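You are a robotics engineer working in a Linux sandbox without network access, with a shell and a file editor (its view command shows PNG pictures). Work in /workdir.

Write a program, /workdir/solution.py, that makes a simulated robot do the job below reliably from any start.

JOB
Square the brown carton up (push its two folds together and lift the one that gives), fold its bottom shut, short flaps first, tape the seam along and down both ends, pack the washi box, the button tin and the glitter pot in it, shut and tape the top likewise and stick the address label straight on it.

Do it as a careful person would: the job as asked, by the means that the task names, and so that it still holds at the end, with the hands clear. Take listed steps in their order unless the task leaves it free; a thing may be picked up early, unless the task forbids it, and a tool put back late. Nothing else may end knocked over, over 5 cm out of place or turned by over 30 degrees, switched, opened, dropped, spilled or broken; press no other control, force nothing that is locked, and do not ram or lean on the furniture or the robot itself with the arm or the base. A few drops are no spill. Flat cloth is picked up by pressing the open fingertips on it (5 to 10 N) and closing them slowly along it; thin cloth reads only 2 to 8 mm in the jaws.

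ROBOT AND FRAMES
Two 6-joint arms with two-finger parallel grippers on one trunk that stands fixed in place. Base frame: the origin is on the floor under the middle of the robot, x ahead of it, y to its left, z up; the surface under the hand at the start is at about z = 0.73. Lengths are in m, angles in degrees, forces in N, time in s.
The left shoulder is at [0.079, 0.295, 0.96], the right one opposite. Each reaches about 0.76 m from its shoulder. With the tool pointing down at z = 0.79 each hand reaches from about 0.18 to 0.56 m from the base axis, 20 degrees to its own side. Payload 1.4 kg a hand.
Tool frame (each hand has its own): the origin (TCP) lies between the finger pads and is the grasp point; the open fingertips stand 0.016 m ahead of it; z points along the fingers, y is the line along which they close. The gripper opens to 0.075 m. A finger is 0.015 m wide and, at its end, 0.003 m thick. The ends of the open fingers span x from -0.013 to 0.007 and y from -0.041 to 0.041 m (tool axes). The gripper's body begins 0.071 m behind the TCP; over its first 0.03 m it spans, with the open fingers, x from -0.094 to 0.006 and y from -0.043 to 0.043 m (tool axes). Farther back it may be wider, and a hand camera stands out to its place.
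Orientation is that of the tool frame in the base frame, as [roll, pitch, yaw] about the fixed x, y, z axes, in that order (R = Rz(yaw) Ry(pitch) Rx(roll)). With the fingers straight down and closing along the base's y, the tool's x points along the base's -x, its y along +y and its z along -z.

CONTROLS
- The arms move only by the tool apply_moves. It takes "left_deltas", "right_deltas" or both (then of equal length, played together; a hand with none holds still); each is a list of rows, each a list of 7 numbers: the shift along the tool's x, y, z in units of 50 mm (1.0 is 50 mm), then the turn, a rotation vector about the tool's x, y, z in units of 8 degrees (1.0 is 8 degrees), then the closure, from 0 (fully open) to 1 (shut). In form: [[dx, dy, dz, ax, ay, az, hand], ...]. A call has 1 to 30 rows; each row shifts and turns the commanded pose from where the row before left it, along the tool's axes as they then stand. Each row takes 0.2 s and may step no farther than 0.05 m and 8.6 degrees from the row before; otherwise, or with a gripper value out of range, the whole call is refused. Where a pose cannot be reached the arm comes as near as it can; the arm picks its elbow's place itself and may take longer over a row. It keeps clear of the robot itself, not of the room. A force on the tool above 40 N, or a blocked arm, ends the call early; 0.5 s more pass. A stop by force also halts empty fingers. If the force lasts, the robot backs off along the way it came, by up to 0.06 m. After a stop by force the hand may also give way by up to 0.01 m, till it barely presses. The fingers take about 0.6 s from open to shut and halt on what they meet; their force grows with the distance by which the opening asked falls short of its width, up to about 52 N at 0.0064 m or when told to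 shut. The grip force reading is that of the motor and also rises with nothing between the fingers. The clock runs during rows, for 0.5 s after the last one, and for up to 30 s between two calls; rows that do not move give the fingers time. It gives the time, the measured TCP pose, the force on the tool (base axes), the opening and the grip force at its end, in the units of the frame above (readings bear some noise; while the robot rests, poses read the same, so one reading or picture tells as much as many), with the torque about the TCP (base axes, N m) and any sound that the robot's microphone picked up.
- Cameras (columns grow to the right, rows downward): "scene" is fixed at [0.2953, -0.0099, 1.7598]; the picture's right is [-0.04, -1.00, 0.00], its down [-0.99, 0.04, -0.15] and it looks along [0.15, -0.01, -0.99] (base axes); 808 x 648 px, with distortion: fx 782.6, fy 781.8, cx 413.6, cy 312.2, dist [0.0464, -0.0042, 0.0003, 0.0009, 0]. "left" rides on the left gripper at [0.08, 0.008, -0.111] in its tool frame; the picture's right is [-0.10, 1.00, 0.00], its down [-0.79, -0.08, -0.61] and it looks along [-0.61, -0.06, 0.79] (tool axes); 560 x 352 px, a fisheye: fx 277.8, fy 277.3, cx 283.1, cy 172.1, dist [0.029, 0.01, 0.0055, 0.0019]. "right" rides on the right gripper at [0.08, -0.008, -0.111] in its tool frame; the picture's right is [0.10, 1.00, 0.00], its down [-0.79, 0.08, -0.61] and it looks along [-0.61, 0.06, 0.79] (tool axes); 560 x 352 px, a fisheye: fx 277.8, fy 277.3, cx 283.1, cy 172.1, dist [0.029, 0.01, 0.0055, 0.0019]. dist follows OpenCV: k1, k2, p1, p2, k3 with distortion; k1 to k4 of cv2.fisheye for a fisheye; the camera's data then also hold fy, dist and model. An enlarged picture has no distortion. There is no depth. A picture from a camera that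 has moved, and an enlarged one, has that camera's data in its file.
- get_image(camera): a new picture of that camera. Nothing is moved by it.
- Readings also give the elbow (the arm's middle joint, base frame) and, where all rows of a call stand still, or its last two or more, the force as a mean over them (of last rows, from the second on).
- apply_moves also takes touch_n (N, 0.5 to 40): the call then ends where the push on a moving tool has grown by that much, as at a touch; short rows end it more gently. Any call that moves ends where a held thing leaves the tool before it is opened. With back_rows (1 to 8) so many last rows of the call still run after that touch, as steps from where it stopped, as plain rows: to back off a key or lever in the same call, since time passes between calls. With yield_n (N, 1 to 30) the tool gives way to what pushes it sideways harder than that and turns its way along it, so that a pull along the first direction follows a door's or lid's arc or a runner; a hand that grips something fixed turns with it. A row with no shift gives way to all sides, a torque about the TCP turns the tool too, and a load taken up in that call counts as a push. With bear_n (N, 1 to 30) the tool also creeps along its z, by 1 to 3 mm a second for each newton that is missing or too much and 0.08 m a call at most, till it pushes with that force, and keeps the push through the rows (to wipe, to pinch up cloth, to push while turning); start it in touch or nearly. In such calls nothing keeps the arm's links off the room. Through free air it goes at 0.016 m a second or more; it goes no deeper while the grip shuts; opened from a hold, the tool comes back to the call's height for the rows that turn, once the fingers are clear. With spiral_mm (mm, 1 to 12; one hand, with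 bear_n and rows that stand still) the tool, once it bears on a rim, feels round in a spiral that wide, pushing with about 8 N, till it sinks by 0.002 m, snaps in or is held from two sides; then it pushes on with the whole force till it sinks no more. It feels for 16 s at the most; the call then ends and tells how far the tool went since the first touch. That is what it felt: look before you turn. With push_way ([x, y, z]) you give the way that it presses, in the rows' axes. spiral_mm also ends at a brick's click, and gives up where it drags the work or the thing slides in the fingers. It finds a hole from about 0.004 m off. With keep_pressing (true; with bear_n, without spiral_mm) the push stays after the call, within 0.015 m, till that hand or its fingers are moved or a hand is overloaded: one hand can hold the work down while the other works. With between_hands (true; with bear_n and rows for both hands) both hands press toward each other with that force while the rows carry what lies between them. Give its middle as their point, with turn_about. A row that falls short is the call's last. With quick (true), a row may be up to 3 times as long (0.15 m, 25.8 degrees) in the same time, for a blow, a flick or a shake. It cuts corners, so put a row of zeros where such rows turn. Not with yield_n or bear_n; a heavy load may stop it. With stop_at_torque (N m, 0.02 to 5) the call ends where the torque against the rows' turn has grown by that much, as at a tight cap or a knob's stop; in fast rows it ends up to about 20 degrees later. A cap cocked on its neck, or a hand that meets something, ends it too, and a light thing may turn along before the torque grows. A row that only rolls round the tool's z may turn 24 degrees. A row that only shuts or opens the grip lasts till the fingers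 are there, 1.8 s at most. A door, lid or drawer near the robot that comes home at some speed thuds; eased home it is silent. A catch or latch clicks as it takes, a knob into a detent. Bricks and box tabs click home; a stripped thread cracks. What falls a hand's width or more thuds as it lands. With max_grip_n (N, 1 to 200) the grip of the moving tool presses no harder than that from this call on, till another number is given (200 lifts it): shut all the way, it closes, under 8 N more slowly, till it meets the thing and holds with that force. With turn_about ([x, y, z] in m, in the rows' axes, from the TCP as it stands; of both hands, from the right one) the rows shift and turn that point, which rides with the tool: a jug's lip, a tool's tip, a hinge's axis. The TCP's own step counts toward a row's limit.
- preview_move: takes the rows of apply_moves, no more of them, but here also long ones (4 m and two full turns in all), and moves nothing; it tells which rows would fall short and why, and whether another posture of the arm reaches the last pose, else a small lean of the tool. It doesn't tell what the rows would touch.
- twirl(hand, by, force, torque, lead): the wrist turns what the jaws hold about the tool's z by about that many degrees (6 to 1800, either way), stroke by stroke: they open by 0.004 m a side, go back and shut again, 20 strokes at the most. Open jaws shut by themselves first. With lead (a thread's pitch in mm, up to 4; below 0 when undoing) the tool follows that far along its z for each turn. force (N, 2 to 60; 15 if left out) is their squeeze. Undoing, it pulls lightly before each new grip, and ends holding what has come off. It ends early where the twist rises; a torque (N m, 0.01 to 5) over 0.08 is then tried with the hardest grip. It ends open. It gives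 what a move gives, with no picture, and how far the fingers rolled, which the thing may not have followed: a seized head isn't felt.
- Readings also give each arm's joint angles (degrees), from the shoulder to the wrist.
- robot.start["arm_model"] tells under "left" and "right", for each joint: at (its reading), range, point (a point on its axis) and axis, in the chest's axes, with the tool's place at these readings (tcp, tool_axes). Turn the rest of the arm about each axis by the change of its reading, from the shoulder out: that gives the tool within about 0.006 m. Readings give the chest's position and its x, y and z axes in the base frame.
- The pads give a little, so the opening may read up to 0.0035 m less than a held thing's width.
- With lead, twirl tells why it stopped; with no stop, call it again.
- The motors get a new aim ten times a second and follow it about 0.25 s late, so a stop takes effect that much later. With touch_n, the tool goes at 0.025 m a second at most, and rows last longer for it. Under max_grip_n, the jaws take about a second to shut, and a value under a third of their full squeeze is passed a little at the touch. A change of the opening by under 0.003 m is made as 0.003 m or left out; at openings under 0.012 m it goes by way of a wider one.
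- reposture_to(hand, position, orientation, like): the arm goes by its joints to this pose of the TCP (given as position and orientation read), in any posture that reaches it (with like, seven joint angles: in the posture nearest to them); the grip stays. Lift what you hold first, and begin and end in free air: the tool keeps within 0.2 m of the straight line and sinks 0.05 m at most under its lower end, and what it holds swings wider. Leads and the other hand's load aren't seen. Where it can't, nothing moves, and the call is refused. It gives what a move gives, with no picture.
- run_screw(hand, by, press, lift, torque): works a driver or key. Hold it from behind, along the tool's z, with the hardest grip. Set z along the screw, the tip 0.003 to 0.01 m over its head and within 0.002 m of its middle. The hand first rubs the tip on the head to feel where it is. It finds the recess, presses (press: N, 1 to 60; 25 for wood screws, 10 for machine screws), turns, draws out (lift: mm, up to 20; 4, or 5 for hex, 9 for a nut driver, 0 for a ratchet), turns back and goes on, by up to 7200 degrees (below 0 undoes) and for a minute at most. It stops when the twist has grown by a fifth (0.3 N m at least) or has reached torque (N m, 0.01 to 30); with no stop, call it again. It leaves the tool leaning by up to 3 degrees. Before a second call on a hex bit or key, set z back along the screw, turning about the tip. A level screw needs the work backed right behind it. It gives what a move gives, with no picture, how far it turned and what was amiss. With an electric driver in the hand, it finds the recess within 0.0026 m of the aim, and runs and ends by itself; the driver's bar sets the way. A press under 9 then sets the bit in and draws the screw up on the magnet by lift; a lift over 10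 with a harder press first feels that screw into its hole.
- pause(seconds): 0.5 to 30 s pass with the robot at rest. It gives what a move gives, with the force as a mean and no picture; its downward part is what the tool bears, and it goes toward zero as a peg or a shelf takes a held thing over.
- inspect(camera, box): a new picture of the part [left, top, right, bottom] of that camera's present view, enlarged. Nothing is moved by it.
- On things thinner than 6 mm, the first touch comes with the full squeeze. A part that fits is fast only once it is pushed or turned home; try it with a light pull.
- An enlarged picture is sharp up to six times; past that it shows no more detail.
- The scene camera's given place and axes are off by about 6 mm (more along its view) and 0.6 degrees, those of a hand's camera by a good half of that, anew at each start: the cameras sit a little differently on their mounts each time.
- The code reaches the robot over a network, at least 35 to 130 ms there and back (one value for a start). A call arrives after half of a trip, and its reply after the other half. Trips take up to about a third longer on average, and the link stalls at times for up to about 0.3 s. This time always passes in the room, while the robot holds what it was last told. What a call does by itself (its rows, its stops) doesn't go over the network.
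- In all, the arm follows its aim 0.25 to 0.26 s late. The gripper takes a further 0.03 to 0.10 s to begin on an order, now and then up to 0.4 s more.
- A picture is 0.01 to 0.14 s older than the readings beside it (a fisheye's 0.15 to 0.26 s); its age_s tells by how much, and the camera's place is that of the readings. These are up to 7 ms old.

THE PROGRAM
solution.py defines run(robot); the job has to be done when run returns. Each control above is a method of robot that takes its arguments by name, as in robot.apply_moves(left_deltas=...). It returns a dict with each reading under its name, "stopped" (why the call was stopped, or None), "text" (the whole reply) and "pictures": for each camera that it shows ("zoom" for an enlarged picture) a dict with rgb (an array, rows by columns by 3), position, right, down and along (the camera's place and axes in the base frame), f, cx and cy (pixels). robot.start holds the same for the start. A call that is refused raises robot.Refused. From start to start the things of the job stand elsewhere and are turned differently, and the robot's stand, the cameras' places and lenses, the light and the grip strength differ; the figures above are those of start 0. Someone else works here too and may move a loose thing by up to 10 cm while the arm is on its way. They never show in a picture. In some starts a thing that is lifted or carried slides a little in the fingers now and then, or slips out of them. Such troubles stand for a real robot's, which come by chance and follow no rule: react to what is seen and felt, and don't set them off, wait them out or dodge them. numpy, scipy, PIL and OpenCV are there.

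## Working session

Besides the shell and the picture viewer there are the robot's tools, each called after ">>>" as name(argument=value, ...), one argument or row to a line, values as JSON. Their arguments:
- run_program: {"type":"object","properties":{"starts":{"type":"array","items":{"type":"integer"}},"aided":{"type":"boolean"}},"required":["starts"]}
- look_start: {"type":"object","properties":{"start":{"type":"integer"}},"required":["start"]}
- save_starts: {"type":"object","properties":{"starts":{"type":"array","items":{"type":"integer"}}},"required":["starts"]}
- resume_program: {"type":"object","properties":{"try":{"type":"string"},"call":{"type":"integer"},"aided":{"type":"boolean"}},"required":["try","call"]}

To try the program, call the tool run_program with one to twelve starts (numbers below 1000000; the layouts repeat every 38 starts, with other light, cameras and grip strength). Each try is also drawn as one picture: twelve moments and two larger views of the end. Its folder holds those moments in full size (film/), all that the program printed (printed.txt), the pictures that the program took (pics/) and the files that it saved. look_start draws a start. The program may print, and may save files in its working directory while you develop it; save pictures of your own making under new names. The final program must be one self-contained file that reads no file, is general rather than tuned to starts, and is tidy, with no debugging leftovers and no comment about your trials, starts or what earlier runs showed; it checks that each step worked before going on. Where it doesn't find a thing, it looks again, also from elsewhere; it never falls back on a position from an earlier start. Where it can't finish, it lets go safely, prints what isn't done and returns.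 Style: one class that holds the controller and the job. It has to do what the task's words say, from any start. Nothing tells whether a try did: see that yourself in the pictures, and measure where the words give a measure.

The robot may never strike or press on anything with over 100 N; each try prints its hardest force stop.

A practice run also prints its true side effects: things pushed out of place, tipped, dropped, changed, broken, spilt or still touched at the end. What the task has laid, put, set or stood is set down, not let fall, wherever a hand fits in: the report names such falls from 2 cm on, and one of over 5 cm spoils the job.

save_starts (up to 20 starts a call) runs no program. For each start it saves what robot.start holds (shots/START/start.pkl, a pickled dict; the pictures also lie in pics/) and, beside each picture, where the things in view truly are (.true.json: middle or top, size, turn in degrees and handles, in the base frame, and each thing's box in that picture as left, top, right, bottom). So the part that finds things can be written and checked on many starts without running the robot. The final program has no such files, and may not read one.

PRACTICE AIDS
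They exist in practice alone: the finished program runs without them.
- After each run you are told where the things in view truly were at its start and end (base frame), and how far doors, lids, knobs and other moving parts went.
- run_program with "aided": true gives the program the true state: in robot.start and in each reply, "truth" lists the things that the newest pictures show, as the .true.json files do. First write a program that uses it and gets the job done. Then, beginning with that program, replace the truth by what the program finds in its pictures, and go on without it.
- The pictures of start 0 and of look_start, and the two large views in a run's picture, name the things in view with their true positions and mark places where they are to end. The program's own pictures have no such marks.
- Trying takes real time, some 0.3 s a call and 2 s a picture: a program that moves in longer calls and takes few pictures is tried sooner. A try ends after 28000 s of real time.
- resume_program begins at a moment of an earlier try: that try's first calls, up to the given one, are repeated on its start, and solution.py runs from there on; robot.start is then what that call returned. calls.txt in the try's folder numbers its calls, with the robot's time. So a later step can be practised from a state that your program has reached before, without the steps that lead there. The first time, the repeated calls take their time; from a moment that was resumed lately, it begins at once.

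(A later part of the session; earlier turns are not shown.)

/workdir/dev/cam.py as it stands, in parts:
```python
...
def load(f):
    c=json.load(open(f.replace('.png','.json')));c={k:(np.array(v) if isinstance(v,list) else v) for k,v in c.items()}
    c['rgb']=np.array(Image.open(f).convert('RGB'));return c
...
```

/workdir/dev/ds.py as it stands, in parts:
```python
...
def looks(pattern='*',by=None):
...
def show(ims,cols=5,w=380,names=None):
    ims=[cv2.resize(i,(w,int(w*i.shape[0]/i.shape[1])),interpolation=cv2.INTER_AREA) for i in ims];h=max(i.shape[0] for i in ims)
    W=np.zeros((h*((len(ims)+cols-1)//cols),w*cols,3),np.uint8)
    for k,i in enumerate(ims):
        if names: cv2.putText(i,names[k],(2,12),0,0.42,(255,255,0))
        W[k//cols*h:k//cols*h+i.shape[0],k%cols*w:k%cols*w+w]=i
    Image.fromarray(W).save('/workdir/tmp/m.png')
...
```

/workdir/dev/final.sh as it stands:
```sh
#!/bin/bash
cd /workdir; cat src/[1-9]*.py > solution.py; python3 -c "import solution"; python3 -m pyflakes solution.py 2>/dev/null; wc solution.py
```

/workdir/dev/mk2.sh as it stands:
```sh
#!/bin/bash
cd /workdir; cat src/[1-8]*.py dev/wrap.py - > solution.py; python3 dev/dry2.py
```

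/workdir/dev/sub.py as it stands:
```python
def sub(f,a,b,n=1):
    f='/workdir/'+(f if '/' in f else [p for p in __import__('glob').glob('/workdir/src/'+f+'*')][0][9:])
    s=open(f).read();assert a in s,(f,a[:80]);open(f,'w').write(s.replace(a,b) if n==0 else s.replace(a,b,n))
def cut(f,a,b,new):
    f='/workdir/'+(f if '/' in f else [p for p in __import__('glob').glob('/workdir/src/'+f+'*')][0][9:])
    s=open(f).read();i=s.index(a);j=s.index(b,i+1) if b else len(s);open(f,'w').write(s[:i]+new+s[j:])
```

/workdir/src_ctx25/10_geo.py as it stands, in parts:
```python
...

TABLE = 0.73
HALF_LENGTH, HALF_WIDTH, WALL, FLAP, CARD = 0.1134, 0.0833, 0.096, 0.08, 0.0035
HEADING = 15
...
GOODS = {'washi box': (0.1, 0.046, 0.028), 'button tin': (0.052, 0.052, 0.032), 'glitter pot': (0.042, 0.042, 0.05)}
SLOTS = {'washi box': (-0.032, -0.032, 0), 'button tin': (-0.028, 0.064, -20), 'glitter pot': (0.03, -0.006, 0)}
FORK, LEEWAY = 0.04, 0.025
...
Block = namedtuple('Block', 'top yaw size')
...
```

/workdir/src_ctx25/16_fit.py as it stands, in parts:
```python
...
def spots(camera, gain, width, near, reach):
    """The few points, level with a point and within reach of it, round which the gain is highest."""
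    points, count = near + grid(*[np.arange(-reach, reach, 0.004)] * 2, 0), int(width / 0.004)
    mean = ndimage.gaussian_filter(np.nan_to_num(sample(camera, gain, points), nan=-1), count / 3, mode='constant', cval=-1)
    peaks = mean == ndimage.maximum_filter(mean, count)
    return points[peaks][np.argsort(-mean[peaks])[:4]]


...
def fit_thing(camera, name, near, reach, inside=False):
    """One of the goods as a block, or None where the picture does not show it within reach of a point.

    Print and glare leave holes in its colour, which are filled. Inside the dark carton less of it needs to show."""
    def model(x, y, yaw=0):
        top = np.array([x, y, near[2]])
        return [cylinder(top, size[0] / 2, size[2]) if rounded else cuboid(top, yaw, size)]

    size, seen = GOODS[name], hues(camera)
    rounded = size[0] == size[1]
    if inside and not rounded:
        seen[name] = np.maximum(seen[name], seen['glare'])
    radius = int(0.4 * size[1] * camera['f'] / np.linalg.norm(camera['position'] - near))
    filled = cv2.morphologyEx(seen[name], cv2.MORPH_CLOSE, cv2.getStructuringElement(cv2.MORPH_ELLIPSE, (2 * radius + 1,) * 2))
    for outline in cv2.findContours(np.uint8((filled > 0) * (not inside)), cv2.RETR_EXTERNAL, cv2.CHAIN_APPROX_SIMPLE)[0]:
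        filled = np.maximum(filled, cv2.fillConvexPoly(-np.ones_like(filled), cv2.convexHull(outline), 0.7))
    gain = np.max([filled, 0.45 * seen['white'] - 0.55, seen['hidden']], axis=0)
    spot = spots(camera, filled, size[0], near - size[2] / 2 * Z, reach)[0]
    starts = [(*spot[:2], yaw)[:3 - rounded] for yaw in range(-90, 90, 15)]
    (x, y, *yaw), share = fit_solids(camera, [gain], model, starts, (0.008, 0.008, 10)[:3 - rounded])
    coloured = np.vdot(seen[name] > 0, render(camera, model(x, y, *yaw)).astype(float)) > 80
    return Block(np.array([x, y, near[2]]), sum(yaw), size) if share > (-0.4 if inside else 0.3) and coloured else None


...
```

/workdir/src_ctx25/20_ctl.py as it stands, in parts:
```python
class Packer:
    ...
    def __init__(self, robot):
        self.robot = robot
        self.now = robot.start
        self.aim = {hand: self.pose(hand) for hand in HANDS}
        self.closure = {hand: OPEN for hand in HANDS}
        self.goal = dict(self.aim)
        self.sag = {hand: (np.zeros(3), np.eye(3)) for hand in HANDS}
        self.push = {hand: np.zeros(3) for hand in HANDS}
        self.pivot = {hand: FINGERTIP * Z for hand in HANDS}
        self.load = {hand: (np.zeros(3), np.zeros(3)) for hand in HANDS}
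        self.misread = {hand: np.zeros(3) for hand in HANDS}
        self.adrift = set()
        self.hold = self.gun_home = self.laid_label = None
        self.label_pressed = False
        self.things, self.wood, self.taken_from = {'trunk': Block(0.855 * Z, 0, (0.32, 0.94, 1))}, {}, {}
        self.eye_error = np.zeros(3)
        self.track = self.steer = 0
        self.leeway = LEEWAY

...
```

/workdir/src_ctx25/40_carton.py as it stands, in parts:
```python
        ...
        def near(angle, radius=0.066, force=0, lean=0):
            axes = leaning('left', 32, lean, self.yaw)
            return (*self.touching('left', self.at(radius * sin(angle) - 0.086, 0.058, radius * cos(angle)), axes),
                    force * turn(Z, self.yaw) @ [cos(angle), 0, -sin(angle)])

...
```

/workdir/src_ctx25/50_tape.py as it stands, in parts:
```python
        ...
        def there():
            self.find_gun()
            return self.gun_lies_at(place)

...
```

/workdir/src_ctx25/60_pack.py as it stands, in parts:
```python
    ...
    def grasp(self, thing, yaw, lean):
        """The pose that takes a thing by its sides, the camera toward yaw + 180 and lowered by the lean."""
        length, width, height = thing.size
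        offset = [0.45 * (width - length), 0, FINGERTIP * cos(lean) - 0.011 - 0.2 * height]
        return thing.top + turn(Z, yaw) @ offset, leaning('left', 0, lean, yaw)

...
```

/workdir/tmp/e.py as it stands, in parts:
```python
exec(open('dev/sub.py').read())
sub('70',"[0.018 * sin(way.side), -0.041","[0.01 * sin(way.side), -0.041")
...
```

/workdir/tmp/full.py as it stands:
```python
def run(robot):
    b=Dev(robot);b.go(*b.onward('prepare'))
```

>>> resume_program(
  try="159_start274",
  call=372,
  aided=true,
)

```text
start 274: the program ran to its end; ended at 678 s after 32 calls; force stops 0; side effects: none; picture: runs/160_start274/film.png
truly, at the start (base frame, m): brown carton middle [0.479, -0.084, 0.732], turned -68.0 degrees; washi box middle [0.396, 0.226, 0.75], turned -104.0 degrees; brown carton inside top [0.44, -0.1, 0.813], turned -68.0 degrees; button tin middle [0.488, 0.254, 0.752], turned -91.0 degrees; glitter pot middle [0.471, 0.166, 0.761], turned -101.0 degrees; address label middle [0.595, 0.188, 0.811], turned -101.0 degrees; brown carton left bottom flap middle [0.389, -0.088, 0.738], turned to 0.0 degrees (shut 90.0, open 0.0); brown carton front bottom flap middle [0.397, -0.118, 0.732], turned to 0.0 degrees (shut 90.0, open 0.0); brown carton left wall middle [0.467, -0.056, 0.738], turned to 2.0 degrees (shut 90.0, open 0.0); card mat middle [0.524, 0.201, 0.733], turned -101.0 degrees; brown carton back bottom flap middle [0.457, -0.266, 0.741], turned to 0.0 degrees (shut 90.0, open 0.0); brown carton left top flap middle [0.546, -0.024, 0.738], turned to 0.0 degrees (shut 90.0, open 0.0); label feeder middle [0.62, 0.183, 0.773], turned -101.0 degrees; brown carton back wall middle [0.539, -0.232,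 0.741], turned to 178.0 degrees (shut 90.0, open 0.0); brown carton front top flap middle [0.561, -0.05, 0.732], turned to 0.0 degrees (shut 90.0, open 0.0)
truly, at the end (base frame, m): brown carton middle [0.384, -0.345, 0.78], turned 92.0 degrees; washi box middle [0.467, -0.36, 0.752], turned -86.0 degrees; brown carton inside top [0.466, -0.341, 0.738], turned 92.0 degrees; button tin middle [0.488, 0.254, 0.752], turned -91.0 degrees; glitter pot middle [0.471, 0.166, 0.761], turned -101.0 degrees; address label middle [0.595, 0.188, 0.811], turned -101.0 degrees; brown carton front top flap middle [0.384, -0.345, 0.869], turned to 0.0 degrees (shut 90.0, open 0.0); brown carton back top flap middle [0.548, -0.334, 0.869], turned to -0.6 degrees (shut 90.0, open 0.0); brown carton right top flap middle [0.461, -0.228, 0.865], turned to -0.0 degrees (shut 90.0, open 0.0); brown carton left top flap middle [0.471, -0.451, 0.865], turned to 0.0 degrees (shut 90.0, open 0.0); brown carton back wall middle [0.547, -0.334, 0.78], turned to 91.6 degrees (shut 90.0, open 0.0); brown carton right wall middle [0.461, -0.228, 0.78], turned to 88.4 degrees (shut 90.0, open 0.0); brown carton left wall middle [0.471, -0.451, 0.78], turned to 88.4 degrees (shut 90.0, open 0.0); brown carton front bottom flap middle [0.425, -0.343, 0.732], turned to 90.4 degrees (shut 90.0, open 0.0); brown carton right bottom flap middle [0.464, -0.268, 0.737], turned to 91.9 degrees (shut 90.0, open 0.0); brown carton back bottom flap middle [0.507, -0.336, 0.732], turned to 90.4 degrees (shut 90.0, open 0.0)
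truly, parts that move: brown carton left bottom flap turns from 90 (shut) to 0 (open) degrees: 0 at the start, 0 to 161.5 on the way, 91.9 at the end; brown carton front bottom flap turns from 90 (shut) to 0 (open) degrees: 0 at the start, -1.5 to 90.6 on the way, 90.4 at the end; brown carton left wall turns from 90 (shut) to 0 (open) degrees: 2 at the start, 2 to 135 on the way, 88.4 at the end; brown carton back bottom flap turns from 90 (shut) to 0 (open) degrees: 0 at the start, -14.5 to 90.5 on the way, 90.4 at the end; brown carton left top flap turns from 90 (shut) to 0 (open) degrees: 0 at the start, 0 to 0 on the way, 0 at the end; brown carton back wall turns from 90 (shut) to 0 (open) degrees: 178 at the start, 45 to 178 on the way, 91.6 at the end; brown carton front top flap turns from 90 (shut) to 0 (open) degrees: 0 at the start, -2.2 to 5.6 on the way, 0 at the end; brown carton back top flap turns from 90 (shut) to 0 (open) degrees: 0 at the start, -1.9 to 2 on the way, -0.6 at the end
) ('brown carton i', [470, -341, 738], 92.0, 0) ('brown carton', [389, -344, 780], 92.0, 90)
entry [ 454 -332  810] 0.0452 ('washi box', [456, -353, 815], -87.0, 1) ('brown carton i', [470, -341, 738], 92.0, 0) ('brown carton', [389, -344, 780], 92.0, 90)
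aside [ 440 -350  806] 0.0452 ('washi box', [440, -369, 810], -88.0, 1) ('brown carton i', [470, -341, 738], 92.0, 0) ('brown carton', [389, -344, 780], 92.0, 90)
20 [ 442 -352  769] 0.0452 ('washi box', [444, -371, 774], -87.0, 1) ('brown carton i', [470, -341, 738], 92.0, 0) ('brown carton', [388, -344, 780], 92.0, 90)
down [ 441 -351  749] 0.0452 ('washi box', [442, -370, 754], -87.0, 1) ('brown carton i', [470, -341, 738], 92.0, 0) ('brown carton', [388, -344, 780], 92.0, 90)
open [ 442 -351  748] 0.058 ('washi box', [441, -367, 754], -87.0, 7) ('brown carton i', [466, -341, 738], 92.0, 0) ('brown carton', [384, -345, 780], 92.0, 90)
up [ 444 -353  758] 0.058 ('washi box', [445, -366, 754], -87.0, 7) ('brown carton i', [466, -341, 738], 92.0, 0) ('brown carton', [384, -345, 780], 92.0, 90)
up [ 445 -352  770] 0.058 ('washi box', [449, -365, 754], -88.0, 7) ('brown carton i', [466, -341, 738], 92.0, 0) ('brown carton', [384, -345, 780], 92.0, 90)
up [ 444 -353  784] 0.058 ('washi box', [453, -364, 754], -89.0, 7) ('brown carton i', [466, -341, 738], 92.0, 0) ('brown carton', [384, -345, 780], 92.0, 90)
up [ 445 -353  797] 0.058 ('washi box', [458, -363, 753], -89.0, 6) ('brown carton i', [466, -341, 738], 92.0, 0) ('brown carton', [384, -345, 780], 92.0, 90)
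entry [ 460 -334  824] 0.058 ('washi box', [463, -362, 753], -88.0, 6) ('brown carton i', [466, -341, 738], 92.0, 0) ('brown carton', [384, -345, 780], 92.0, 90)
out [ 460 -334  845] 0.058 ('washi box', [466, -361, 753], -87.0, 5) ('brown carton i', [466, -341, 738], 92.0, 0) ('brown carton', [384, -345, 780], 92.0, 90)
out [ 462 -333  864] 0.058 ('washi box', [467, -360, 752], -86.0, 5) ('brown carton i', [466, -341, 738], 92.0, 0) ('brown carton', [384, -345, 780], 92.0, 90)
out [ 462 -332  885] 0.058 ('washi box', [467, -360, 752], -86.0, 5) ('brown carton i', [466, -341, 738], 92.0, 0) ('brown carton', [384, -345, 780], 92.0, 90)
out [ 462 -331  904] 0.058 ('washi box', [467, -360, 752], -86.0, 5) ('brown carton i', [466, -341, 738], 92.0, 0) ('brown carton', [384, -345, 780], 92.0, 90)
out [ 462 -331  934] 0.058 ('washi box', [467, -360, 752], -86.0, 5) ('brown carton i', [466, -341, 738], 92.0, 0) ('brown carton', [384, -345, 780], 92.0, 90)
```

```bash
cd /workdir && export OMP_NUM_THREADS=1 && python3 - <<'E'
exec(open('dev/sub.py').read())
sub('10',"'washi box': (-0.032, -0.032, 0)","'washi box': (-0.032, -0.041, 0)")
sub('60',"offset = [0.45 * (width - length), 0,","offset = [(0.45 if lean else 0.57) * (width - length), 0,")
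sub('10',"TABLE = 0.73\n","TABLE, TRUNK_FRONT = 0.73, 0.16\n")
sub('20',"Block(0.855 * Z, 0, (0.32, 0.94, 1))","Block(0.855 * Z, 0, (2 * TRUNK_FRONT, 0.94, 1))")
sub('16',"""    Print and glare leave holes in its colour, which are filled. Inside the dark carton less of it needs to show.\"\"\"""",
"""    Print and glare leave holes in its colour, which are filled. Inside the dark carton less of it needs to show.
    The lamp on the robot's trunk is as teal as the tin, so nothing counts that shows there.\"\"\"""")
sub('16',"""    spot = spots(camera, filled, size[0], near - size[2] / 2 * Z, reach)[0]
""","""    spot = max(spots(camera, filled, size[0], near - size[2] / 2 * Z, reach), key=lambda spot: spot[0] > TRUNK_FRONT + 0.05)
""")
sub('16',"""    return Block(np.array([x, y, near[2]]), sum(yaw), size) if share > (-0.4 if inside else 0.3) and coloured else None
""","""    found = coloured and share > (-0.4 if inside else 0.3) and x > TRUNK_FRONT + 0.05
    return Block(np.array([x, y, near[2]]), sum(yaw), size) if found else None
""")
E
cat > tmp/lamp.py <<'E'
exec(open('/workdir/dev/ds.py').read())
L=[d for d in looks('159*267') if d['n']==410][0];c=L['camera']
print(fit_thing(c,'button tin',np.array([.408,.146,.768]),.25),c['position'])
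# where the lamp would show for the scene cameras seen so far
p=np.array([.15,.056,.76]);P=[]
for f in glob.glob('/workdir/shots/*/pics/000_scene.json')+glob.glob('/workdir/data/15*/000_scene.json'):
    P.append(cam.load(f[:-4]+'png')['position'])
P=np.array(P);print(len(P),P.min(0),P.max(0))
for z in(.86,1.,1.1):
    q=p+(c['position']-p)*(z-.76)/(c['position'][2]-.76);s=P+(q-P)*((.76-P[:,2])/(z-P[:,2]))[:,None];print(z,q,s[:,0].min(),s[:,0].max())
E
python3 tmp/lamp.py; dev/mk2.sh < tmp/full.py | tail -1; time (for s in 3 4 23 24 27 28 30 33 34 35 1 7; do echo $s; done | xargs -P2 -I{} sh -c 'echo {} $(S={} python3 dev/dry2.py 2>&1 | tail -2 | cut -c1-90)')
```

```text
None [ 0.008 -0.065  1.734]
118 [-0.291 -1.312  1.367] [0.44  0.414 2.239]
0.86 [0.135 0.044 0.86 ] 0.09875903354216092 0.1807488157140807
1.0 [0.115 0.026 1.   ] 0.0021704034662064497 0.23894169315784403
1.1 [0.1   0.014 1.1  ] -0.09475340982574326 0.2976429051054592
dry ok 462 calls 887 s
3 label left 40 0 50 1 [ 470 -202] [195. 1. 70.] dry ok 463 calls 883 s
4 eased call 489 right 8 [-39. 85. 14. 93. 46. -36.] 1.058 dry ok 513 calls 999 s
23 label left 70 0 40 1 [ 438 -210] [175. 1. 70.] dry ok 483 calls 901 s
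24 label right -60 0 20 -1 [ 435 -320] [365. -1. 0.] dry ok 502 calls 962 s
27 label left 70 0 40 1 [ 454 -210] [175. 1. 70.] dry ok 475 calls 899 s
28 eased call 486 right 6 [-36. 66. 29. 97. 49. -36.] 0.991 dry ok 511 calls 988 s
30 label left 60 8 50 1 [ 458 -150] [175. 1. 70.] dry ok 469 calls 891 s
33 label left 70 8 20 1 [ 470 -150] [175. 1. 70.] dry ok 469 calls 899 s
34 label right -80 0 20 -1 [ 458 -320] [25. -1. 0.] dry ok 484 calls 935 s
1 label right -40 0 20 -1 [ 435 -250] [355. -1. -70.] dry ok 478 calls 920 s
7 label right 0 0 20 -1 [ 458 -320] [305. -1. -70.] dry ok 483 calls 941 s
35 eased call 425 left 6 [ 3. 64. 14. 87. 89. 85.] 1.03 dry ok 426 calls 807 s
real	3m1.549s
user	4m46.226s
sys	0m3.222s
```

```bash
cd /workdir && dev/final.sh && cp solution.py tmp/final_161.py && grep -n "open(\|pickle\|truth" solution.py
```

```text
  1980  13062 107268 solution.py
```

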